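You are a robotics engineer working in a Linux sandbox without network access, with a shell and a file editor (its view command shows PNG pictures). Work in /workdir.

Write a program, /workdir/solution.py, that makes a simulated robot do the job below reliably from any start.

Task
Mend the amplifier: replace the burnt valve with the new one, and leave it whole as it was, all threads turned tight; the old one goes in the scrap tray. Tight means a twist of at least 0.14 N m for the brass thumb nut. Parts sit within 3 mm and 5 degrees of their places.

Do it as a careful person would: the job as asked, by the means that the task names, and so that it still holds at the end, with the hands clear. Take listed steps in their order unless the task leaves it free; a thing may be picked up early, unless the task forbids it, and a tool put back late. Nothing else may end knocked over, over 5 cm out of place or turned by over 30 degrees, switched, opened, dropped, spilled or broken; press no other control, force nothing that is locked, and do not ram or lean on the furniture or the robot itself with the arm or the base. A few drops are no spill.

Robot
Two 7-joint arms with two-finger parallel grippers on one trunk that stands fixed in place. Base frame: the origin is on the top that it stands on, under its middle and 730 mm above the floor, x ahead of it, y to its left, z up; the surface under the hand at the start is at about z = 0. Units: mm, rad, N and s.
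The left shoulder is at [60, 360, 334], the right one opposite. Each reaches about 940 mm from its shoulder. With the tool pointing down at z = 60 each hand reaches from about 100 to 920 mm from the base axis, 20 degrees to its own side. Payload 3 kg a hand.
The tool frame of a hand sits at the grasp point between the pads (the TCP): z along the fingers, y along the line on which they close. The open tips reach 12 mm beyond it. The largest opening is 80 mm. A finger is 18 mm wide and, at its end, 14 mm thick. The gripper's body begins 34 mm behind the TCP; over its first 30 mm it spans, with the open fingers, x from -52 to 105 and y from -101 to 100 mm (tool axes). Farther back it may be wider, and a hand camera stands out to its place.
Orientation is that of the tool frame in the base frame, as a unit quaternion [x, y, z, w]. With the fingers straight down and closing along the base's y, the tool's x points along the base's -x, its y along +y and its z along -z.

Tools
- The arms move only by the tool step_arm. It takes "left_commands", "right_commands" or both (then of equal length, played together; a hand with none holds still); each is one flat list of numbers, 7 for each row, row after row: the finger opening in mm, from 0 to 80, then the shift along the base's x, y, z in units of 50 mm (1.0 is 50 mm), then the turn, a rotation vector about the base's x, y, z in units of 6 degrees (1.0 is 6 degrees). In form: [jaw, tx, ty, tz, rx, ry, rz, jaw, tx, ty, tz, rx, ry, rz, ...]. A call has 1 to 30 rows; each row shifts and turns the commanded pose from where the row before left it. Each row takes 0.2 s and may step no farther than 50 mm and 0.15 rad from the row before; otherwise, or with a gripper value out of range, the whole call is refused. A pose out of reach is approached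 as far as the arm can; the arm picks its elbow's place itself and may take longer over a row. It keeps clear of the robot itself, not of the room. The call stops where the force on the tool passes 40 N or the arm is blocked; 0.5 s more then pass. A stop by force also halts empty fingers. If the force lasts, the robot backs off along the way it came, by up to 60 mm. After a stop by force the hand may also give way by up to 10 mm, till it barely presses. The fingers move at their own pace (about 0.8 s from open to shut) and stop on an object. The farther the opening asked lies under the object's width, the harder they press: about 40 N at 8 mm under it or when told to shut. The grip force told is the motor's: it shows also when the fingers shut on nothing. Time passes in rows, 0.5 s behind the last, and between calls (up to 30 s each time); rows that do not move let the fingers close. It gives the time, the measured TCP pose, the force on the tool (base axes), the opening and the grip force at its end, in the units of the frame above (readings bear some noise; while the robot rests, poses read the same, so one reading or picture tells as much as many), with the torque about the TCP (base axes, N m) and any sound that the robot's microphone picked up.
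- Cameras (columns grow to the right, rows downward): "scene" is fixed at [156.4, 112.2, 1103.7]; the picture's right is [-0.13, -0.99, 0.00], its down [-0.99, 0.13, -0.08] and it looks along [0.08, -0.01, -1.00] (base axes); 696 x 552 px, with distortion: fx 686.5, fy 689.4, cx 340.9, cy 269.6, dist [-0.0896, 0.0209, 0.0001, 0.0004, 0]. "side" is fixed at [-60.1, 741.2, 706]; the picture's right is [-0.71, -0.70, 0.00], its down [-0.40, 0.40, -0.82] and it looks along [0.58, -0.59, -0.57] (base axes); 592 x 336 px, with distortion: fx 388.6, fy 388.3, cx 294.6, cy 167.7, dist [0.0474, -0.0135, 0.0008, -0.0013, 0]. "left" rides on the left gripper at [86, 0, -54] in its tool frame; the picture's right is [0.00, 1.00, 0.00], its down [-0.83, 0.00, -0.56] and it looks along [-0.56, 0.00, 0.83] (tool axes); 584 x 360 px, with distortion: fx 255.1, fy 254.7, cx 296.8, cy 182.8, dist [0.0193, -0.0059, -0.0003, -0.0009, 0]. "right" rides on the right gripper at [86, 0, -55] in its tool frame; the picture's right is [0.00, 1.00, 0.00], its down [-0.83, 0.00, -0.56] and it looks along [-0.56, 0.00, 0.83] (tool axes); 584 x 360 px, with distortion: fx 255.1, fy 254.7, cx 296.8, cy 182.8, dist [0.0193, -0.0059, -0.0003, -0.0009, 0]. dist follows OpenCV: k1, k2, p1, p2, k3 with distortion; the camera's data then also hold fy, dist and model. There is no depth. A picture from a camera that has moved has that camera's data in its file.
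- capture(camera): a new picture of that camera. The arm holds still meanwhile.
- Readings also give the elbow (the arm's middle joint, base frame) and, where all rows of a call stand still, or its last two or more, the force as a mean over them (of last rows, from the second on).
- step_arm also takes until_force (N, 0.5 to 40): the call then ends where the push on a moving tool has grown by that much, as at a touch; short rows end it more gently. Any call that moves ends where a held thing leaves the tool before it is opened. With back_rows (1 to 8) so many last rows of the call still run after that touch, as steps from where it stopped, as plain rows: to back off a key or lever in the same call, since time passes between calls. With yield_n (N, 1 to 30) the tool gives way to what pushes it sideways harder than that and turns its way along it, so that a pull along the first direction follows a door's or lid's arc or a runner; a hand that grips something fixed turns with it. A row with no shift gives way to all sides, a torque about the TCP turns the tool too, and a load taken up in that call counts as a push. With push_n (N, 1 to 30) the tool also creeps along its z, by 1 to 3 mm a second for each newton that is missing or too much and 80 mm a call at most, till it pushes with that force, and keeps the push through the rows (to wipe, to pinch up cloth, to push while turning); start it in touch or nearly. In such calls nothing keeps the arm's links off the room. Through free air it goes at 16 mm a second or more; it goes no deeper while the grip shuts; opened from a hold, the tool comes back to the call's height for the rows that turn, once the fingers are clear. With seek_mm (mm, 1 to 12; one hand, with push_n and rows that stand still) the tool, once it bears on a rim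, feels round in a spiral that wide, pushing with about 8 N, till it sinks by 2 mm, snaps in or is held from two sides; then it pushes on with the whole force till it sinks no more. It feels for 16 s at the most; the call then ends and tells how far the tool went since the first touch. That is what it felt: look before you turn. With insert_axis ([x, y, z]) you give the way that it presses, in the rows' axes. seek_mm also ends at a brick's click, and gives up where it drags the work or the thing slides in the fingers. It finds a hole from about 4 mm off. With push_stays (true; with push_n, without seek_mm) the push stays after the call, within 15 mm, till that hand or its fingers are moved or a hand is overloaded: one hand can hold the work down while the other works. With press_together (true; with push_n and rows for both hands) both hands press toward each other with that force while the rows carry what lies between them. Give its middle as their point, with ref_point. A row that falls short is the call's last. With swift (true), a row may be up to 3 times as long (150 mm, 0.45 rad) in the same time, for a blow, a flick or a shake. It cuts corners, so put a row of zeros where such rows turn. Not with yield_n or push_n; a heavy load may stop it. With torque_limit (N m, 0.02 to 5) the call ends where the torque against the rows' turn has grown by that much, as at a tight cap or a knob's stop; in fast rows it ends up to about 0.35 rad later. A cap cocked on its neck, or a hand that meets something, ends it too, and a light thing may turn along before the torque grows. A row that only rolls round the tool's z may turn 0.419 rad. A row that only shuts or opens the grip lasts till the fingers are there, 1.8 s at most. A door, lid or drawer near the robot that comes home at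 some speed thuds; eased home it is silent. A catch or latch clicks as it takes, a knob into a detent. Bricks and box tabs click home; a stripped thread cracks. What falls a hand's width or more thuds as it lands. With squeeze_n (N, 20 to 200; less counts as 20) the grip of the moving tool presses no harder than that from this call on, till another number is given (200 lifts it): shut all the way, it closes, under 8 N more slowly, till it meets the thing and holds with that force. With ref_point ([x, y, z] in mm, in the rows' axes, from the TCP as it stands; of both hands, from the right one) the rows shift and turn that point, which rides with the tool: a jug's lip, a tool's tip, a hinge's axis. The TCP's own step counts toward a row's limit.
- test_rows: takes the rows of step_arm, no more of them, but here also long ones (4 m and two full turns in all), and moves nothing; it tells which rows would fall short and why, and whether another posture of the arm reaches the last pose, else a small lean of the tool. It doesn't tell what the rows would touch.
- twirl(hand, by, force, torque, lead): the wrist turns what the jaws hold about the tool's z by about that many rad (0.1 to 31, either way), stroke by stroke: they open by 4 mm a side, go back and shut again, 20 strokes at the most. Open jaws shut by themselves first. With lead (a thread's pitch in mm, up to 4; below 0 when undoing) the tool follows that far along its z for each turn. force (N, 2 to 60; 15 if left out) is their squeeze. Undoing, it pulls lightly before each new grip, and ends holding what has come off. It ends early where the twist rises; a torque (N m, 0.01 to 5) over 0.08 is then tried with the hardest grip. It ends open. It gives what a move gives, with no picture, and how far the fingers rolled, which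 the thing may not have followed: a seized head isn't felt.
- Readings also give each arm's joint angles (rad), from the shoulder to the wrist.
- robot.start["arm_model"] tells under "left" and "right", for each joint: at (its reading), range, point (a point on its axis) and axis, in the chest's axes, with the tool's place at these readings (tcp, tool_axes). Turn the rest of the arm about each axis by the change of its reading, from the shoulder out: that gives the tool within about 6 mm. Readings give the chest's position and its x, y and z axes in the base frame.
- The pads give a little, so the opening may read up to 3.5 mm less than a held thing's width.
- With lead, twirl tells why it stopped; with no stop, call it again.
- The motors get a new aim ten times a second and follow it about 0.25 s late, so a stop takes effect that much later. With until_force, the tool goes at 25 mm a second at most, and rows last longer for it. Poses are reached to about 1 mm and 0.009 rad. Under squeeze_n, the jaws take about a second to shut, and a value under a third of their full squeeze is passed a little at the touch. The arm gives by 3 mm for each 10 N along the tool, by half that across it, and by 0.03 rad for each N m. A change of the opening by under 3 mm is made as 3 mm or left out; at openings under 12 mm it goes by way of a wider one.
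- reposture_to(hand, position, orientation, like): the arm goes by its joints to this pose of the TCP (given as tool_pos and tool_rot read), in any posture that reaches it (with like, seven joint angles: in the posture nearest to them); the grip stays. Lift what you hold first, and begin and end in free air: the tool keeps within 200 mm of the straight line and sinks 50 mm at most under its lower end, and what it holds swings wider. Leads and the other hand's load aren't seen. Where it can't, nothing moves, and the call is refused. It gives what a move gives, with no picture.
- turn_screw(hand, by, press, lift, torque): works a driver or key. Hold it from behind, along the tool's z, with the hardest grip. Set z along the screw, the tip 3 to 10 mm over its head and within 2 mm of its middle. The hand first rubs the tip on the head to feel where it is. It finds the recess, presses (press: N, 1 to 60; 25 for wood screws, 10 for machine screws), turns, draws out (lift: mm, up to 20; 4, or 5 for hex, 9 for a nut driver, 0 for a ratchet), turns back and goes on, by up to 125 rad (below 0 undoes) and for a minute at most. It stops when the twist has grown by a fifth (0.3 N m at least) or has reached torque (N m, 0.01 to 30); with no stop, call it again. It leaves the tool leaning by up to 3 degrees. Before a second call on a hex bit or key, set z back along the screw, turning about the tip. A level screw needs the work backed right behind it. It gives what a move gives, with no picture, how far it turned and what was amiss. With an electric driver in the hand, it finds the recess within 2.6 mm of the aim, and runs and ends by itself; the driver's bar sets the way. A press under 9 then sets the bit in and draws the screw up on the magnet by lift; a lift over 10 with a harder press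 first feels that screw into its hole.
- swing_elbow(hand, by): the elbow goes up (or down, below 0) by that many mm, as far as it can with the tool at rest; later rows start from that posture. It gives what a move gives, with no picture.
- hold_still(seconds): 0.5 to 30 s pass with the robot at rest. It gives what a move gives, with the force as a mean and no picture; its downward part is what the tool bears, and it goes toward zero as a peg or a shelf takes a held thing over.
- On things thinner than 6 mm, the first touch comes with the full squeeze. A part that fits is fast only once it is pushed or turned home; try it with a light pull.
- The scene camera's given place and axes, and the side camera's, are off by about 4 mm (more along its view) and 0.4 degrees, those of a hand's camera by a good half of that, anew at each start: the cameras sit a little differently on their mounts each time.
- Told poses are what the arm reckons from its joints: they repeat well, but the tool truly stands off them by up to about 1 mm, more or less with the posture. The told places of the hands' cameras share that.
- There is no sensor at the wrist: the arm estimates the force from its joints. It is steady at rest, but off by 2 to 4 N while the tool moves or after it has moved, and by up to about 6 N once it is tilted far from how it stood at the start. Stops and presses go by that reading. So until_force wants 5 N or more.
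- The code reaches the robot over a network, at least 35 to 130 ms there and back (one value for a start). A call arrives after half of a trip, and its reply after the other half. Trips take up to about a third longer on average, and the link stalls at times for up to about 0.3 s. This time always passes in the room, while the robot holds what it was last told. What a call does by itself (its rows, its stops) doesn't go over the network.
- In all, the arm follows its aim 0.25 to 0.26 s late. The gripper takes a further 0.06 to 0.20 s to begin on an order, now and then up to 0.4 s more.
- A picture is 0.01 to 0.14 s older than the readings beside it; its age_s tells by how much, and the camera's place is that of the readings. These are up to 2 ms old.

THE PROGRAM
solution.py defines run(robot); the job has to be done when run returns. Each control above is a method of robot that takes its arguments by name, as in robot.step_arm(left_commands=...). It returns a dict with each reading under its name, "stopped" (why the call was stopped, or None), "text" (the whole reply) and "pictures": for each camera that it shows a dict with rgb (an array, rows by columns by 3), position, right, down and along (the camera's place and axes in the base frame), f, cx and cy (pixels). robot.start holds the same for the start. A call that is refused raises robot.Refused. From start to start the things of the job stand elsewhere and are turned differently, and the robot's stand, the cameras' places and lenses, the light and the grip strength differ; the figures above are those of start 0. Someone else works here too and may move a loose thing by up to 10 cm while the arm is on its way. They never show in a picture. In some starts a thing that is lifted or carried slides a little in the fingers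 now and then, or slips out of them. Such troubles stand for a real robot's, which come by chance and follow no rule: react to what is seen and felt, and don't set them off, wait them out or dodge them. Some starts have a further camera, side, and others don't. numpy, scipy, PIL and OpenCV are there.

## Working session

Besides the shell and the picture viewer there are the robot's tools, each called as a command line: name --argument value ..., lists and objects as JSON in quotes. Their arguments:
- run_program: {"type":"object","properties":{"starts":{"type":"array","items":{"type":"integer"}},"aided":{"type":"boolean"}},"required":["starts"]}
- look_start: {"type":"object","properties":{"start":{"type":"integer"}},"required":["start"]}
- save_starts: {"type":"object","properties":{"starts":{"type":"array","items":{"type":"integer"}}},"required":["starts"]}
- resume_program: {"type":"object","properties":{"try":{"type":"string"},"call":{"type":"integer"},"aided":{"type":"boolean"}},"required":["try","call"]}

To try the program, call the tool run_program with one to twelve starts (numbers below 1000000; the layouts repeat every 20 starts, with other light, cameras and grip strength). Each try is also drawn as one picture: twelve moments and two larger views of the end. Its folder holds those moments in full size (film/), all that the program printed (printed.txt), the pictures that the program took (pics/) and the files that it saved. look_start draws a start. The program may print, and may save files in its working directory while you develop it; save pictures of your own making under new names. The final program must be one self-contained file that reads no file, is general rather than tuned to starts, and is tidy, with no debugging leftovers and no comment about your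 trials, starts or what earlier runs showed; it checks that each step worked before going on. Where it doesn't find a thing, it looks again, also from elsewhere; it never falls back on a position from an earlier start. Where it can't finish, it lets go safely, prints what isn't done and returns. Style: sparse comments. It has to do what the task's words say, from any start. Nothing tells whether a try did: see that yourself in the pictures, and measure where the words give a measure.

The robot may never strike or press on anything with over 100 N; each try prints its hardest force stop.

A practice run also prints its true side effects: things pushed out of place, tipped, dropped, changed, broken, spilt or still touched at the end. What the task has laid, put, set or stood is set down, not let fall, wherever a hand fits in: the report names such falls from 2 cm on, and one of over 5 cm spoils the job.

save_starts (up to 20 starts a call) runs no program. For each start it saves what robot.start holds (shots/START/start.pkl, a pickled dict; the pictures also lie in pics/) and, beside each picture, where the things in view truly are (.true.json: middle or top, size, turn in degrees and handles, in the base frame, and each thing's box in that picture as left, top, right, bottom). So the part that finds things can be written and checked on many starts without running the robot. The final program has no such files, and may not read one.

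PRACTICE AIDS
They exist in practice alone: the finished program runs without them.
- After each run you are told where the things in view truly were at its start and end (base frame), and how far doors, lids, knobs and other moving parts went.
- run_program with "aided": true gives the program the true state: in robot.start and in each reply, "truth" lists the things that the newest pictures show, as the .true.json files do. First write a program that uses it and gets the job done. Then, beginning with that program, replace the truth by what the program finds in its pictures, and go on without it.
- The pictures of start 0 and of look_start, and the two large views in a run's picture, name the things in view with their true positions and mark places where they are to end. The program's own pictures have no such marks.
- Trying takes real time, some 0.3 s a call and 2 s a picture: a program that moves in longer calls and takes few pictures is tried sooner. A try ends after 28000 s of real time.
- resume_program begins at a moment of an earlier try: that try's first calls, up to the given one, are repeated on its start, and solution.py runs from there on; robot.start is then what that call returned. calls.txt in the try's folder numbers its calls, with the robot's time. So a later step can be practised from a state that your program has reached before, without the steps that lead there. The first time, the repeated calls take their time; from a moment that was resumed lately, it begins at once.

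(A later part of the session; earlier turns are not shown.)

```bash
cd /workdir && grep -h "^234 " runs/030_start3/log.txt | cut -c1-420; grep -n "^23[2-4] " runs/030_start3/calls.txt | cut -c1-400; sed -n '232,234p' runs/030_start3/calls.txt | cut -c1-300; grep -h "^30[267] " runs/030_start17/log.txt | grep -o "j \[.*" | cut -c1-400;  grep -h "^212 " runs/030_start5/log.txt | grep -o "j \[.*"; for s in 0 3 5 17; do grep -h "TRUTH\|comes_up \|feel_nut [0-9]" runs/030_start$s/log.txt | grep -o "nut[LR]', \[[^]]*\], [-0-9.]*\|comes_up [TF]\|feel_nut [0-9.]*" | sed -E "s/nut([LR])', \[[0-9.]+, [-0-9.]+, ([0-9]+).0\], ([-0-9]+).0/\1\2:\3/" | tr '\n' ' '; echo; done
```

```text
234 325.9 r set_shield_down/g/touch   at [ 401.7 -159.6   83.1] F [-0.3  0.5  0.6] T [-0.07  0.16  0.01] op 39.2 24.9 j [ 0.21  0.14  0.29  2.73 -0.14  0.28 -0.94] ['stopped in row 1 (right hand): the force on the tool passed its limit at 40 N (the readings are from after the']
232:232 323.4 s step_arm
233:233 324.9 s step_arm
234:234 325.9 s step_arm
232 323.4 s step_arm
233 324.9 s step_arm
234 325.9 s step_arm
j [-0.73 -1.03  1.57  2.8   1.39  1.06  0.4 ] ['the left tool went since the first touch: [-3.5, -0.6, -5.5]', 'stopped in row 3 (left hand): it sank and bears again, or is held from two sides; the commanded pose is now th']
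j [-0.74 -1.03  1.57  2.78  1.35  1.07  0.56] ['the left tool went since the first touch: [-1.8, -0.1, -6.3]', 'stopped in row 3 (left hand): it sank and bears again, or is held from two sides; the commanded pose is now th']
j [-0.75 -1.02  1.57  2.77  1.35  1.07  0.56] ['stopped in row 4 (left hand): the force on the tool changed by as much as was asked; the commanded pose now li']
j [-0.53 -1.72  1.6   3.03  1.54  1.71  0.41] ['left hand out of reach, approached as far as the arm can: row 11 (row 11: joint 2, 4 at its end (1 is at the s']
L70:-90 R70:-90 feel_nut 92.2 L70:-60 R70:-90 L70:-31 L71:-6 L72:-21 L73:-32 L73:-82 comes_up F L74:-75 comes_up F L75:-52 comes_up T L67:-42 feel_nut 92.1 R70:-60 R70:-30 R71:66 R72:176 R73:-51 R74:80 comes_up F R75:8 comes_up T R67:-4 
L70:-90 R70:-90 feel_nut 92.3 L70:-59 L70:-29 L71:-121 L71:147 L72:33 L73:7 comes_up F L73:-68 comes_up F L74:152 comes_up F L74:55 comes_up F L75:9 comes_up F L75:45 L75:77 L75:29 comes_up F L75:70 comes_up F L75:47 comes_up T L67:59 feel_nut 92.2 R70:-60 R70:-30 R71:37 R72:113 R73:-138 R74:-68 comes_up F R75:137 comes_up T R67:127 
L70:-90 R70:-90 feel_nut 92.1 L70:-60 L70:-31 L71:119 L72:-132 L73:23 L75:154 comes_up F L75:121 comes_up T L67:131 feel_nut 92.1 R70:-60 R70:-30 R71:136 R73:-33 R74:156 R75:-22 comes_up T R67:-33 
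L70:-90 R70:-90 feel_nut 92.4 L70:-60 R70:-90 L70:-31 L71:-67 L72:-117 L72:169 L73:35 comes_up F L73:-4 comes_up F L74:-25 comes_up F L75:-71 comes_up F L75:-91 comes_up T L67:-83 feel_nut 92.1 L67:-83 R70:-60 R70:-29 R71:25 R72:40 R73:103 R74:127 comes_up F R75:139 comes_up F R75:31 comes_up T R67:22 
```

View /workdir/runs/030_start3/film.png

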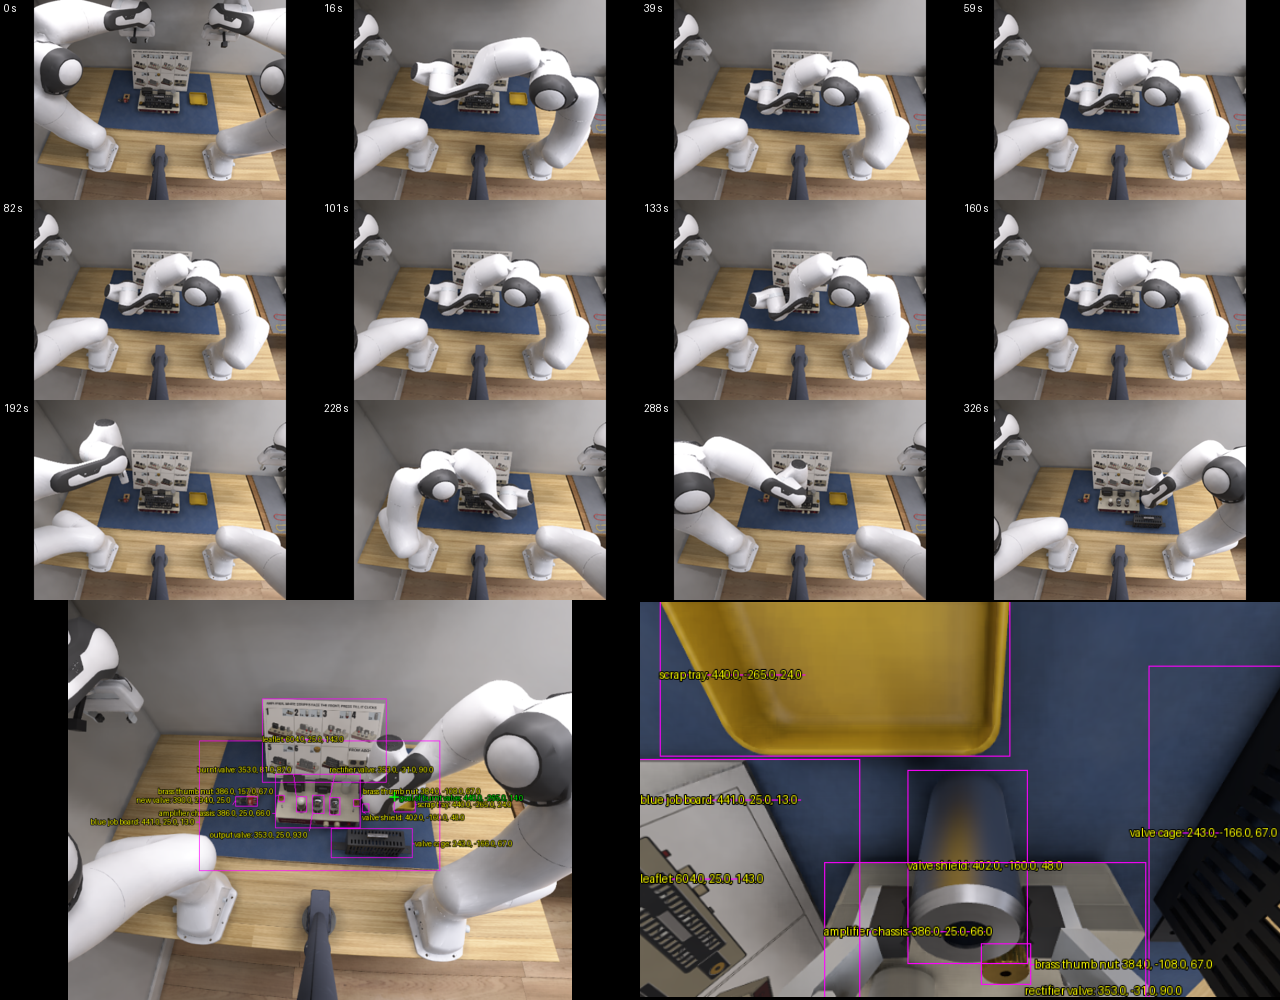

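```bash
cd /workdir && ls && wc -l src/* && cat build.sh && cat src/a_base.py src/a_const.py
```

```text
__pycache__
body.py
build.sh
dbg.py
dev.py
geo.py
kin.py
last.sh
lg.sh
lib0.py
mont.py
pics
runs
shots
side.py
solution.py
src
srch.py
start0
t.py
v
   68 src/a_base.py
   21 src/a_const.py
  119 src/b_view.py
  200 src/c_find.py
   34 src/d_plan.py
  179 src/e_arm.py
  535 src/f_job.py
 1156 total
#!/bin/bash
# build.sh exp | dev | final
cd /workdir
case $1 in
 exp) cat src/[a-e]_*.py dbg.py body.py > solution.py;;
 dev) cat src/[a-z]_*.py dbg.py > solution.py; [ -n "$2" ] && cat $2 >> solution.py;;
 final) cat src/[a-z]_*.py > solution.py;;
esac
python -m py_compile solution.py && wc -l solution.py
"""Replaces the burnt valve of the amplifier. Lengths in mm, angles in degrees."""
import cv2
import numpy as np
from scipy import ndimage
from scipy.optimize import least_squares
from scipy.spatial.transform import Rotation

X, Y, Z = np.eye(3)
DOWN = np.diag([-1.0, 1.0, -1.0])


class Trouble(Exception):
    """A step went wrong and may be tried again."""


def turn(axis, angle):
    return Rotation.from_rotvec(np.radians(angle) * axis).as_matrix()


def rz(angle):
    return turn(Z, angle)


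def ry(angle):
    return turn(Y, angle)


def pointing(yaw, lean=0, roll=0):
    """Tool axes: fingers down, the hand leaning toward the bearing yaw."""
    return rz(yaw) @ ry(lean) @ turn(X, roll) @ DOWN


def wrap(angle):
    return (angle + 180) % 360 - 180


def at(p, z):
    return np.array([p[0], p[1], z], float)


def unit(v):
    return v / np.linalg.norm(v, axis=-1, keepdims=True)


def apart(a, b):
    return float(np.hypot(a[0] - b[0], a[1] - b[1]))


def bearing(v):
    return float(np.degrees(np.arctan2(v[1], v[0])))


def place(pose, points):
    """Points of a thing that stands at pose = (x, y, yaw), in the base frame."""
    return np.asarray(points, float) @ rz(pose[2]).T + at(pose, 0)


def need(thing, what):
    if thing is None:
        raise Trouble(f"{what} wasn't found")
    return thing


def check(good, fault):
    if not good:
        raise Trouble(fault)


FINGER_PARTS = ([(-2, 13), (16, 13), (16, -12), (-2, -12)], [(-2, -8), (17, -8), (34, -36), (-2, -36)])
CAMERA, CAMERA_LEAN = np.array([86, 0, -54.5]), 34
CELL = 2.0
CLEAR_Z = 266.0

# Boxes are (x0, x1, y0, y1) in a thing's own axes. The amplifier's start under the middle of its cage.
MAT_Z, MAT_WARM = 10.0, -0.1
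CHASSIS, CHASSIS_Z = (-38.6, 117.4, -145, 145), 60.0
FITTINGS = [((44, 112, -45, 126), 122), ((68, 102, -113, -79), 113), ((-20, 20, -74, 20), 140), ((-53, -37, -135, -20), 50)]
CAGE_BODY, CAGE_FOOT = ((-28, 28, -90, 90), 154), (-28, 28, -138, 138)
STUD_Y, NUT_TOP, SOCKET_Y = 124.0, 77.0, 56.0
TRAY, TRAY_Z = (-50, 50, -65, 65), 38.0
BLOCK, BLOCK_Z = (-22, 22, -22, 22), 26.0
VALVE, VALVE_Z = (-42, 42, -15, 15), 25.0
SHIELD = (-20, 20, -20, 20)

# Heights of the TCP, with the part standing on the mat or the chassis.
CAGE_GRIP, SHIELD_GRIP, NUT_GRIP, VALVE_GRIP = 111.0, 62.0, 17.5, 53.0
DROP = CHASSIS_Z - MAT_Z
```

```bash
cd /workdir && cat src/b_view.py src/c_find.py
```

```text
class View:
    """A picture of a hand camera, with the pose and opening of that hand."""

    def __init__(self, picture, tcp, axes, opening, offset, balance):
        self.rgb = (picture["rgb"] * balance).astype(np.float32)
        self.tcp, self.tool, self.opening = tcp, axes, opening
        self.eye = np.array(picture["position"], float) + axes @ offset
        self.axes = Rotation.from_matrix([picture[k] for k in ("right", "down", "along")]).as_matrix()
        self.focal = np.array([picture["f"], picture.get("fy", picture["f"])])
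        self.centre = np.array([picture["cx"], picture["cy"]])
        self.dist = np.array(picture.get("dist", np.zeros(5)), float)
        r, g, b = np.moveaxis(cv2.GaussianBlur(self.rgb, (0, 0), 0.8), 2, 0) + 6
        self.grey = (r + g + b) / 3
        self.light = np.log(self.grey)
        self.warm = (r - b) / (r + b)
        self.red = (r - g) / (r + g)
        self.free = np.pad(np.ones(np.array(self.grey.shape) - 2, np.float32), 1)
        for side in (1, -1):
            for part in FINGER_PARTS:
                self.hide([(x, side * (opening / 2 + y), z) for x in (-11, 11) for y, z in part])

    def hide(self, corners):
        """Leaves out what lies behind these corners, given in tool axes."""
        cv2.fillConvexPoly(self.free, cv2.convexHull(self.project(self.from_tool(corners)).astype(np.int32)), 0)
        return self

    def from_tool(self, points):
        return np.asarray(points, float) @ self.tool.T + self.tcp

    def project(self, points):
        p = (np.asarray(points, float) - self.eye) @ self.axes.T
        xy = np.clip(p[..., :2] / np.maximum(p[..., 2:], 1), -2, 2)
        x, y, (k1, k2, p1, p2, k3) = xy[..., 0], xy[..., 1], self.dist
        r = x * x + y * y
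        bend = 1 + r * (k1 + r * (k2 + r * k3))
        u = x * bend + 2 * p1 * x * y + p2 * (r + 2 * x * x)
        v = y * bend + 2 * p2 * x * y + p1 * (r + 2 * y * y)
        return np.stack([u, v], -1) * self.focal + self.centre

    @staticmethod
    def pixels(image, uv):
        return ndimage.map_coordinates(image, [uv[..., 1], uv[..., 0]], order=1)

    def sample(self, image, points):
        """Values of the image at these points; nan where they are out of sight."""
        uv = self.project(points)
        return np.where(self.pixels(self.free, uv) > 0.99, self.pixels(image, uv), np.nan)


def segment(a, b, step=3.0):
    """Pairs of near points along an edge that is brighter on its left, as the camera sees it."""
    a, b = np.array(a, float), np.array(b, float)
    count = max(2, int(np.linalg.norm(b - a) / step))
    points = a + (b - a) * (np.arange(count)[:, None] + 0.5) / count
    return np.stack([points, points + 0.2 * unit(b - a)], 1)


def rectangle(x0, x1, y0, y1, z, step=3.0, corner=0.0):
    c = corner
    return np.concatenate([segment((x0 + c, y0, z), (x1 - c, y0, z), step), segment((x1, y0 + c, z), (x1, y1 - c, z), step),
                           segment((x1 - c, y1, z), (x0 + c, y1, z), step), segment((x0, y1 - c, z), (x0, y0 + c, z), step)])


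def ring(radius, z, count=48):
    a = np.linspace(0, 2 * np.pi, count, endpoint=False)[:, None] + [0, 0.01]
    return np.stack([radius * np.cos(a), radius * np.sin(a), z + 0 * a], -1)


def fit_edges(view, image, outline, guess, reaches, contrast, spread=None, masked=True):
    """Fits outline(x) to the edges of the image. Returns x and the share of it that lies on an edge."""
    x = guess = np.array(guess, float)
    pull = np.zeros(len(x)) if spread is None else 1 / np.array(spread, float)
    for reach in reaches:
        uv = view.project(outline(x))
        normal = unit(uv[:, 1] - uv[:, 0])[:, ::-1] * [1, -1]
        steps = np.arange(-reach - 1, reach + 1.01, 0.5)
        line = uv[:, :1] + steps[:, None] * normal[:, None]
        profile = view.pixels(image, line)
        slope = profile[:, 4:] - profile[:, :-4]
        best = np.argmax(slope[:, 1:-1] * (1 - 0.4 * (steps[3:-3] / reach) ** 2), 1) + 1
        a, b, c = (slope[np.arange(len(best)), best + k] for k in (-1, 0, 1))
        shift = steps[best + 2] + 0.25 * np.clip((a - c) / np.minimum(a - 2 * b + c, -1e-6), -2, 2)
        seen = view.pixels(view.free if masked else np.ones_like(image), line).min(1) > 0.99
        good = seen & (b > contrast)
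        if good.sum() < 2 * len(x) + 2:
            return x, 0.0
        found, normal = (uv[:, 0] + shift[:, None] * normal)[good], normal[good]

        def misfit(x):
            return ((view.project(outline(x)[good, 0]) - found) * normal).sum(1)

        x = least_squares(lambda d: np.r_[misfit(x + d), (x + d - guess) * pull], 0 * x,
                          loss="cauchy", f_scale=max(0.5, reach / 4), max_nfev=25).x + x
    return x, float((np.abs(misfit(x)) < 1).sum() / max(seen.sum(), 0.4 * len(seen)))


def camera_offset(view):
    """How far the camera truly sits off its told place (tool axes), from the borders of the finger pads."""
    a, b = view.opening / 2 + 9.4, view.opening / 2 + 8.0
    borders = np.concatenate([segment((9.2, a, 6), (9.2, a, -4), 0.7), segment((7, b, -5.6), (-4, b, -5.6), 0.7),
                              segment((9.2, -a, -4), (9.2, -a, 6), 0.7), segment((-4, -b, -5.6), (7, -b, -5.6), 0.7)])
    span = np.arange(-9.0, 9.1)
    trials = np.stack(np.meshgrid(span, span, span), -1).reshape(-1, 1, 3)
    points = borders[::3, 0]
    outward = 0.9 * np.sign(points[:, 1:2]) * Y
    finger, pad = (view.pixels(view.light, view.project(view.from_tool(points + s * outward - trials))) for s in (1, -1))
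    guess = trials[np.argmax(np.minimum(finger - pad, 0.6).mean(1)), 0]
    return fit_edges(view, view.grey, lambda d: view.from_tool(borders - d), guess, (3, 2), 4, masked=False)


def white_balance(view):
    """Gains that make the white fingers grey."""
    spots = [(9.2, side * (view.opening / 2 + y), z) for side in (1, -1) for y in (10.8, 11.6) for z in range(-3, 6)]
    uv = view.project(view.from_tool(spots))
    colours = np.stack([view.pixels(view.rgb[..., k], uv) for k in range(3)], -1)
    colour = colours[np.argsort(colours.max(1))[:len(colours) // 2]].mean(0)
    return colour.mean() / colour


def grid(x, y, z=0.0):
    return np.stack(np.meshgrid(x, y, z, indexing="ij"), -1)[:, :, 0]


def beyond(pose, box, points):
    """How far the points lie outside the box (x0, x1, y0, y1) of a thing at this pose."""
    x, y, _ = np.moveaxis((points - at(pose, 0)) @ rz(pose[2]), -1, 0)
    return np.max([box[0] - x, x - box[1], box[2] - y, y - box[3]], 0)


def climb(score, x, steps, rounds=5):
    moves = np.stack(np.meshgrid(*[np.arange(-2, 3)] * len(x)), -1).reshape(-1, len(x)) * steps
    for k in range(rounds):
        trials = x + moves / 2 ** k
        scores = score(trials)
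        x = trials[np.argmax(scores)]
    return x, float(scores.max())


class Ground:
    """The bench from above, put together from several views."""

    points = grid(np.arange(100, 760, CELL), np.arange(-600, 800, CELL))

    def __init__(self, views):
        self.views = views
        warm = self.warmth(MAT_Z)
        self.mat = ndimage.binary_opening((warm < MAT_WARM).any(0))
        self.thing = np.isfinite(warm).any(0) & ~self.mat
        self.on_mat = np.zeros(self.mat.shape, np.uint8)
        wide = cv2.findNonZero(ndimage.binary_opening(self.mat, iterations=5).astype(np.uint8))
        if wide is not None:
            cv2.fillConvexPoly(self.on_mat, cv2.convexHull(wide), 1)
        self.on_mat = self.on_mat > 0

    def warmth(self, z):
        return np.array([view.sample(view.warm, self.points + z * Z) for view in self.views])

    def coloured(self, low, high, z):
        """1 where the views show such a warmth at height z, -1 where they show another, 0 out of sight."""
        warm = self.warmth(z)
        return np.isfinite(warm).any(0) * np.where(((warm < low) | (warm > high)).any(0), -1.0, 1.0)

    def match(self, evidence, box, yaws, least, band=12):
        """The pose at which the evidence is high inside the box and low around it, or None."""
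        span = np.arange(0, np.abs(box).max() * 1.5 + band, CELL)
        span = np.r_[-span[:0:-1], span]
        best, pose = least, None
        for yaw in yaws:
            out = beyond((0, 0, yaw), box, grid(span, span))
            inner, outer = out < 0, (out > 0) & (out < band)
            fit = cv2.filter2D(evidence, -1, inner / inner.sum() - outer / outer.sum(), borderType=cv2.BORDER_CONSTANT) / 2
            if fit.max() > best:
                best, pose = fit.max(), at(self.points.reshape(-1, 3)[fit.argmax()], yaw)
        return pose

    def fitting(self, bare, box, yaw, margin):
        span = np.arange(0, np.abs(box).max() * 1.5 + margin, CELL)
        span = np.r_[-span[:0:-1], span]
        outline = (beyond((0, 0, yaw), box, grid(span, span)) < margin).astype(np.uint8)
        return cv2.erode(bare.astype(np.uint8), outline, borderValue=0) > 0

    def covers(self, points):
        cells = np.clip(((points - self.points[0, 0])[:, :2] / CELL).astype(int), 0, np.array(self.mat.shape) - 1)
        return self.on_mat[cells[:, 0], cells[:, 1]].all()

    def leaflet(self, amp):
        """The leaflet that leans behind the amplifier, as a stair of (pose, box, top)."""
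        behind = ndimage.binary_opening(self.thing & self.on_mat & (self.points[..., 0] > amp[0] + 140), iterations=12)
        if not behind.any():
            return []
        (x0, y0, _), (_, y1, _) = self.points[behind].min(0), self.points[behind].max(0)
        return [((0, 0, 0), (x0 + x, x0 + 250, y0, y1), MAT_Z + 1.4 * (x + 20)) for x in range(0, 200, 20)]

    def amplifier(self):
        return self.match(self.thing * 1.0 - self.mat, (-51, 127, -147, 147), range(-45, 46, 3), 0.6)

    def tray(self):
        return self.match(self.coloured(0.35, 1, TRAY_Z), TRAY, range(-90, 90, 6), 0.45)

    def block(self):
        return self.match(self.coloured(0.14, 0.4, BLOCK_Z), BLOCK, range(-45, 45, 9), 0.45, band=8)


def fit_chassis(view, pose, caged):
    """The amplifier's pose from the edges of its chassis as seen from above it, or None."""
    edges = rectangle(*CHASSIS, CHASSIS_Z, step=2, corner=7)
    top = place(pose, edges[:, :1])
    rays = top + np.linspace(0, 110, 23)[:, None] * (view.eye - top) / (view.eye[2] - CHASSIS_Z)
    hidden = [(beyond(pose, box, rays) < 5) & (rays[..., 2] < z + 3) for box, z in FITTINGS + [CAGE_BODY] * caged]
    edges = edges[~np.any(hidden, (0, 2))]
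    pose, share = fit_edges(view, view.grey, lambda x: place(x, edges), pose, (9, 5, 2.5, 2), 10, spread=(8, 8, 3))
    return pose if share > 0.5 else None


def find_disc(view, image, near, radius, reach, contrast):
    """The middle of a level disc at the height of near that stands out in the image, or None."""
    span = np.arange(-reach, reach + 0.1, radius / 6)
    centres = near + grid(span, span).reshape(-1, 1, 3)
    inner, outer = (view.sample(image, centres + ring(share * radius, 0, 16)[:, 0]) for share in (0.75, 1.35))
    score = np.nan_to_num(np.clip(inner - outer, -3 * contrast, 3 * contrast)).mean(1)
    guess = at(centres[np.argmax(score - 1e-4 * contrast * np.linalg.norm(centres[:, 0] - near, axis=1)), 0], radius)
    pixel = np.linalg.norm(near - view.eye) / view.focal[0]
    reaches = max(3, 0.35 * radius / pixel), 3, 2
    x, share = fit_edges(view, image, lambda x: ring(x[2], near[2]) + at(x, 0), guess, reaches, contrast)
    return at(x, near[2]) if share > 0.5 and abs(x[2] / radius - 1) < 0.18 else None


def find_nut(view, near, reach):
    return find_disc(view, view.warm, near, 11.0, reach, 0.05)


def find_valve(view, near, reach, avoid=None):
    """The pose of the new valve as it lies on the mat; its yaw points from the pins to the glass."""
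    red = np.clip((view.red - 0.11) / 0.12, 0, 1)
    metal = np.clip(1.4 - np.abs(view.warm - 0.05) / 0.14, 0, 1)
    around = np.radians([-70, -40, 0, 40, 70])
    parts = [(red, 1, [(t, 15 * np.sin(a), 15 * np.cos(a)) for t in (-26.5, -23, -19, -15, -11.5) for a in around]),
             (red, -0.5, [(t, s, 0) for t in (-26, -19, -12) for s in (-17.5, 17.5)]),
             (red, -0.5, [(-8, 14 * np.sin(a), 14 * np.cos(a)) for a in around[1:4]]),
             (metal, 0.8, [(t, 0, 0) for t in (4, 10, 16, 22)] + [(t, s, 0) for t in (26, 30) for s in (-8, 0, 8)]),
             (metal, -0.6, [(t, s, 0) for t in (8, 16, 22, 26, 30) for s in (-13.5, 13.5)])]

    def score(poses):
        angle = np.radians(poses[:, 2])
        along = np.stack([np.cos(angle), np.sin(angle), 0 * angle], 1)
        centre = poses * [1, 1, 0] + VALVE_Z * Z
        across = unit(np.cross(along, view.eye - centre))
        frame = np.stack([along, across, np.cross(across, along)], 1)
        return sum(weight * np.nan_to_num(view.sample(image, centre[:, None] + np.array(spots) @ frame), nan=0.4).mean(1)
                   for image, weight, spots in parts)

    span = np.arange(-reach - 35, reach + 35, CELL)
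    points = at(near, VALVE_Z) + grid(span, span)
    labels, count = ndimage.label(ndimage.binary_closing(view.sample(red, points) > 0.5, iterations=2))
    best, pose = 1.15, None
    for label in range(1, count + 1):
        blob = points[labels == label]
        if 200 < len(blob) * CELL ** 2 < 4000 and (avoid is None or beyond(avoid, TRAY, blob.mean(0)) > 0):
            bases = blob.mean(0) + grid(np.arange(-16, 17, 4), np.arange(-16, 17, 4)).reshape(-1, 3)
            trials = np.concatenate([(bases + 19 * rz(yaw)[:, 0]) * [1, 1, 0] + yaw * Z for yaw in range(0, 360, 10)])
            x, fit = climb(score, trials[np.argmax(score(trials))], (2, 2, 4), 4)
            if fit > best:
                best, pose = fit, x
    return pose


def find_cage(view):
    """The pose of the cage as it stands on the mat."""
    ground, (box, height) = Ground([view]), CAGE_BODY
    top = height - CHASSIS_Z + MAT_Z
    pose = ground.match(ground.coloured(MAT_WARM, 0.15, top), box, range(-90, 90, 4), 0.5)
    if pose is None:
        return None
    edges = rectangle(*box, top, corner=6)
    pose, share = fit_edges(view, -np.abs(view.warm), lambda x: place(x, edges), pose, (12, 6, 3, 2), 0.05, spread=(20, 20, 10))
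    return pose if share > 0.5 else None


def shows_tray(view, pose):
    """Whether the rim of the tray is still at this pose."""
    inner, outer = (view.sample(view.warm, place(pose, rectangle(*(np.add(TRAY, (-d, d, -d, d))), TRAY_Z)[:, 0])) for d in (-9, 22))
    return (inner > 0.33).sum() > 0.7 * np.isfinite(inner).sum() and (outer > 0.35).sum() < 0.15 * np.isfinite(outer).sum()


def find_shield(view, near, reach):
    return find_disc(view, 4 * np.abs(view.warm) - view.light, near, 8.0, reach, 0.35)


def find_hole(view, near):
    return find_disc(view, -view.light, near, 10.8, 14, 0.15)


def find_socket(view, near):
    return find_disc(view, -view.light, near, 16.5, 8, 0.15)


def find_stripe(view, foot):
    """The bearing of the white stripe on the base of an upright valve, whose lower rim is at foot."""
    facing = bearing(view.eye - foot)
    angles = facing + np.arange(-66, 67.0)
    out = np.stack([np.cos(np.radians(angles)), np.sin(np.radians(angles)), 0 * angles], 1)
    wall = view.sample(view.red, foot + 15.2 * out[:, None] + np.arange(3, 16.0)[:, None] * Z)
    reddest = np.sort(wall, 1)[:, -3]
    dip = np.minimum(reddest[:-28], reddest[28:]) - ndimage.uniform_filter1d(np.nan_to_num(reddest, nan=1), 5)[14:-14]
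    dip = np.nan_to_num(dip)
    best = np.argmax(dip)
    near = (np.abs(np.arange(len(dip)) - best) < 12) & (dip > dip[best] / 2)
    return np.average(angles[14:-14][near], weights=dip[near]) if dip[best] > 0.05 else None


def find_base(view, foot):
    """The middle of the lower rim of an upright valve's base, at the height of foot."""
    rim = ring(15.2, 0)
    edges = np.concatenate([rim[rim[:, 0, 0] > 0], segment((-2, -15.2, 17), (-2, -15.2, 1), 1.5), segment((-2, 15.2, 1), (-2, 15.2, 17), 1.5)])
    edges = edges @ rz(bearing(view.eye - foot)).T
    x, share = fit_edges(view, np.maximum(view.red, 0.14), lambda x: edges + at(x, foot[2]), foot[:2], (12, 6, 3, 2), 0.03)
    return at(x, foot[2]) if share > 0.5 else None
```

```bash
cd /workdir && cat src/d_plan.py src/e_arm.py
```

```text
def block_of(x, y, z, step=9.0):
    spans = [np.linspace(low, high, int(np.ceil((high - low) / step)) + 1) for low, high in (x, y, z)]
    return np.stack(np.meshgrid(*spans), -1).reshape(-1, 3)


def hand_shape(jaw):
    """Points on the fingers, and on the rest of the hand and the wrist, in tool axes."""
    fingers = np.array([(x, side * (jaw / 2 + y), z) for x in (-9, 9) for side in (1, -1)
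                        for y, z in ((0, 12), (14, 12), (0, 0), (16, 0), (18, -10), (25, -22), (33, -34))])
    rest = [block_of((-32, 32), (-101, 101), (-34, -34)), block_of((-52, 32), (-101, 101), (-100, -50), 18),
            block_of((32, 105), (-16, 16), (-46, -46)), block_of((105, 105), (-16, 16), (-78, -46))]
    return fingers, np.concatenate(rest + [ring(62, z, 16)[:, 0] for z in range(-280, -100, 30)])


def clearance(solids, points):
    return min(np.maximum(beyond(pose, box, points), points[:, 2] - top).min() for pose, box, top in solids)


def hand_room(solids, p, axes, jaw):
    fingers, rest = (p + points @ axes.T for points in hand_shape(jaw))
    return min(clearance(solids, np.r_[fingers, rest]), fingers[:, 2].min() - MAT_Z + 3, rest[:, 2].min() - MAT_Z)


def valve_grasp(valve, flip, lean, roll, along, depth):
    axes = pointing(valve[2] + flip, lean, roll)
    return place(valve, (along, 0, VALVE_Z)) - depth * axes[:, 2], axes


UPRIGHTING = (0, 45, 0, 9.5, 5)
CARRYING = sorted(((flip, lean, roll, along, depth) for flip in (0, 180) for lean in (0, 20, -20, 38, -38)
                   for roll in (0, 12, -12, 22, -22) for along in (8, 16) for depth in (5, 10, 13)),
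                  key=lambda g: abs(g[1]) / 20 + abs(g[2]) / 8 + g[3] / 8 + (g[4] - 5) ** 2 / 20)


class Arm:
    """One arm. aim and aim_axes are the pose that it was last told, held the width of what it carries."""

    def __init__(self, robot, side, readings):
        self.robot, self.side, self.readings = robot, side, readings
        self.shoulder = np.array([60, 360 if side == "left" else -360, 0])
        self.offset, self.balance = np.zeros(3), np.ones(3)
        self.jaw, self.held, self.heard = 80.0, None, ""
        self.sync()

    def read(self, name):
        return np.array(self.readings[f"{self.side}_{name}"], float)

    @property
    def tcp(self):
        return self.read("tool_pos")

    @property
    def axes(self):
        return Rotation.from_quat(self.read("tool_rot")).as_matrix()

    @property
    def opening(self):
        return float(self.read("opening"))

    def sync(self, share=1.0):
        if share == 1:
            self.aim, self.aim_axes = self.tcp, self.axes
        else:
            error = Rotation.from_matrix(self.axes @ self.aim_axes.T).as_rotvec()
            self.aim = self.aim + share * (self.tcp - self.aim)
            self.aim_axes = Rotation.from_rotvec(share * error).as_matrix() @ self.aim_axes

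    def call(self, name, **arguments):
        try:
            reply = getattr(self.robot, name)(**arguments)
        except self.robot.Refused as refusal:
            raise Trouble(f"{name} was refused: {refusal}")
        self.readings.update(reply)
        return reply

    def view(self):
        picture = self.call("capture", camera=self.side)["pictures"][self.side]
        return View(picture, self.tcp, self.axes, self.opening, self.offset, self.balance)

    def rows(self, poses):
        rows, (p0, axes0) = [], (self.aim, self.aim_axes)
        for p, axes in poses:
            spin = Rotation.from_matrix(axes @ axes0.T).as_rotvec(degrees=True)
            rows += [self.jaw, *(p - p0) / 50, *spin / 6]
            p0, axes0 = p, axes
        return {f"{self.side}_commands": [float(v) for v in rows]}

    def between(self, poses, step, swing):
        """The way through these poses, cut into steps."""
        way, (p0, axes0) = [], (self.aim, self.aim_axes)
        for p, axes in poses:
            spin = Rotation.from_matrix(axes @ axes0.T).as_rotvec()
            count = int(np.ceil(max(np.linalg.norm(p - p0) / step, np.degrees(np.linalg.norm(spin)) / swing, 1e-6)))
            way += [(p0 + (p - p0) * k / count, Rotation.from_rotvec(spin * k / count).as_matrix() @ axes0)
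                    for k in range(1, count + 1)]
            p0, axes0 = p, axes
        return way

    def heading(self, p, axes):
        """The hand's yaw, counted the way that the wrist can turn."""
        outward = bearing(p - self.shoulder)
        return outward + wrap(bearing(axes[:, 1]) - 90 - outward)

    def route(self, start, end, height):
        """The corners of a way up to this height, across and down."""
        (p0, axes0), (p1, axes1) = start, end
        up, down = at(p0, max(p0[2], height)), at(p1, max(p1[2], height))
        yaws = self.heading(p0, axes0), self.heading(p1, axes1)
        halfway = [((up + down) / 2, pointing(np.mean(yaws)))] if np.ptp(yaws) > 120 else []
        return [(up, axes0)] * int(up[2] > p0[2] + 2) + halfway + [(down, axes1)] + [end] * int(down[2] > p1[2])

    def reaches(self, stops, height):
        starts = [(self.aim, self.aim_axes)] + stops
        corners = [corner for start, end in zip(starts, stops) for corner in self.route(start, end, height)]
        try:
            return "every row is in reach" in self.robot.test_rows(**self.rows(self.between(corners, 1000, 90)))["text"]
        except self.robot.Refused:
            return False

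    def follow(self, way, **options):
        """Runs the rows. Returns whether a stop that was asked for ended them."""
        for first in range(0, len(way), 30):
            part = [(self.aim, self.aim_axes)] + way[first:first + 30]
            reply = self.call("step_arm", **self.rows(part[1:]), **options)
            self.aim, self.aim_axes = part[-1][0].copy(), part[-1][1]
            stop = reply["stopped"] or ""
            short = "out of reach" in reply["text"]
            self.heard = reply["text"].partition("heard:")[2].split("\n")[0]
            touched = "row's line" in stop
            if touched:
                row = min(int(stop.partition("row ")[2].split()[0].strip(":")), len(part) - 1)
                start, along = part[row - 1][0], part[row][0] - part[row - 1][0]
                self.aim = start + along * ((self.tcp - start) @ along) / max(along @ along, 1e-9)
                self.aim_axes = part[row][1] if np.allclose(part[row][1], part[row - 1][1], atol=0.01) else self.axes
            elif stop or short or "push_n" in options:
                self.sync()
            if self.held and self.opening < self.held - 6:
                self.held = None
                raise Trouble("a part slipped out of the hand")
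            check(not short, f"the {self.side} arm can't reach")
            check(not stop or touched or "push_n" in options, f"the {self.side} arm was stopped")
            if stop:
                return True
        return False

    def move(self, p=None, axes=None, step=40.0, swing=7.5, **options):
        pose = (self.aim if p is None else np.array(p, float), self.aim_axes if axes is None else axes)
        return self.follow(self.between([pose], step, swing), **options)

    def shift(self, by, **options):
        return self.move(self.aim + by, **options)

    def rest(self, rows=1, **options):
        return self.follow([(self.aim, self.aim_axes)] * rows, **options)

    def fly(self, p, axes, step=40.0):
        """A move through free air, after which the readings tell how far the aim has drifted."""
        self.move(p, axes, step)
        self.sync(0.35)

    def travel(self, p, axes, height=CLEAR_Z):
        for corner in self.route((self.aim, self.aim_axes), (np.array(p, float), axes), height):
            self.fly(*corner, step=30 if self.held else 45)

    def look_down(self, eye, yaw=0):
        axes = pointing(yaw, CAMERA_LEAN)
        self.travel(eye - axes @ CAMERA, axes)
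        return self.view()

    def approach(self, p, axes):
        check(not self.move(p, axes, step=8, until_force=9), "something was in the way of the fingers")

    def touch(self, z, above=7, below=6):
        """Goes down till the tool or its load bears, at about this height. Returns the height."""
        if self.aim[2] > z + above:
            self.move(at(self.aim, z + above), step=25)
        for _ in range(3):
            if not self.move(at(self.aim, z - below), step=5, until_force=5.5) or self.tcp[2] < z + 2:
                break
            height = self.tcp[2]
            self.shift(-1.5 * Z)
            if self.tcp[2] > height - 0.8:
                self.shift(1.5 * Z)
                break
        return self.tcp[2]

    def seek(self, force, width):
        self.rest(3, push_n=force, seek_mm=width, insert_axis=[0, 0, -1])
        return self.tcp[2]

    def open(self, jaw):
        self.held, self.jaw = None, float(jaw)
        self.rest()

    def grip(self, force):
        self.jaw = 0.0
        self.rest(squeeze_n=force)
        return self.opening

    def take(self, force, width):
        """Grips, and tells whether a thing of this width is between the fingers."""
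        if abs(self.grip(force) - width) < 3:
            self.held = self.opening
        return self.held is not None

    def unwind(self):
        joints = self.read("joint angles")
        if abs(joints[0]) > 1 or abs(joints[2]) > 1:
            self.call("reposture_to", hand=self.side, position=self.aim.tolist(), like=[0, -0.3, 0, 2.3, 0, 1.1, 0],
                      orientation=Rotation.from_matrix(self.aim_axes).as_quat().tolist())
            self.sync()
```

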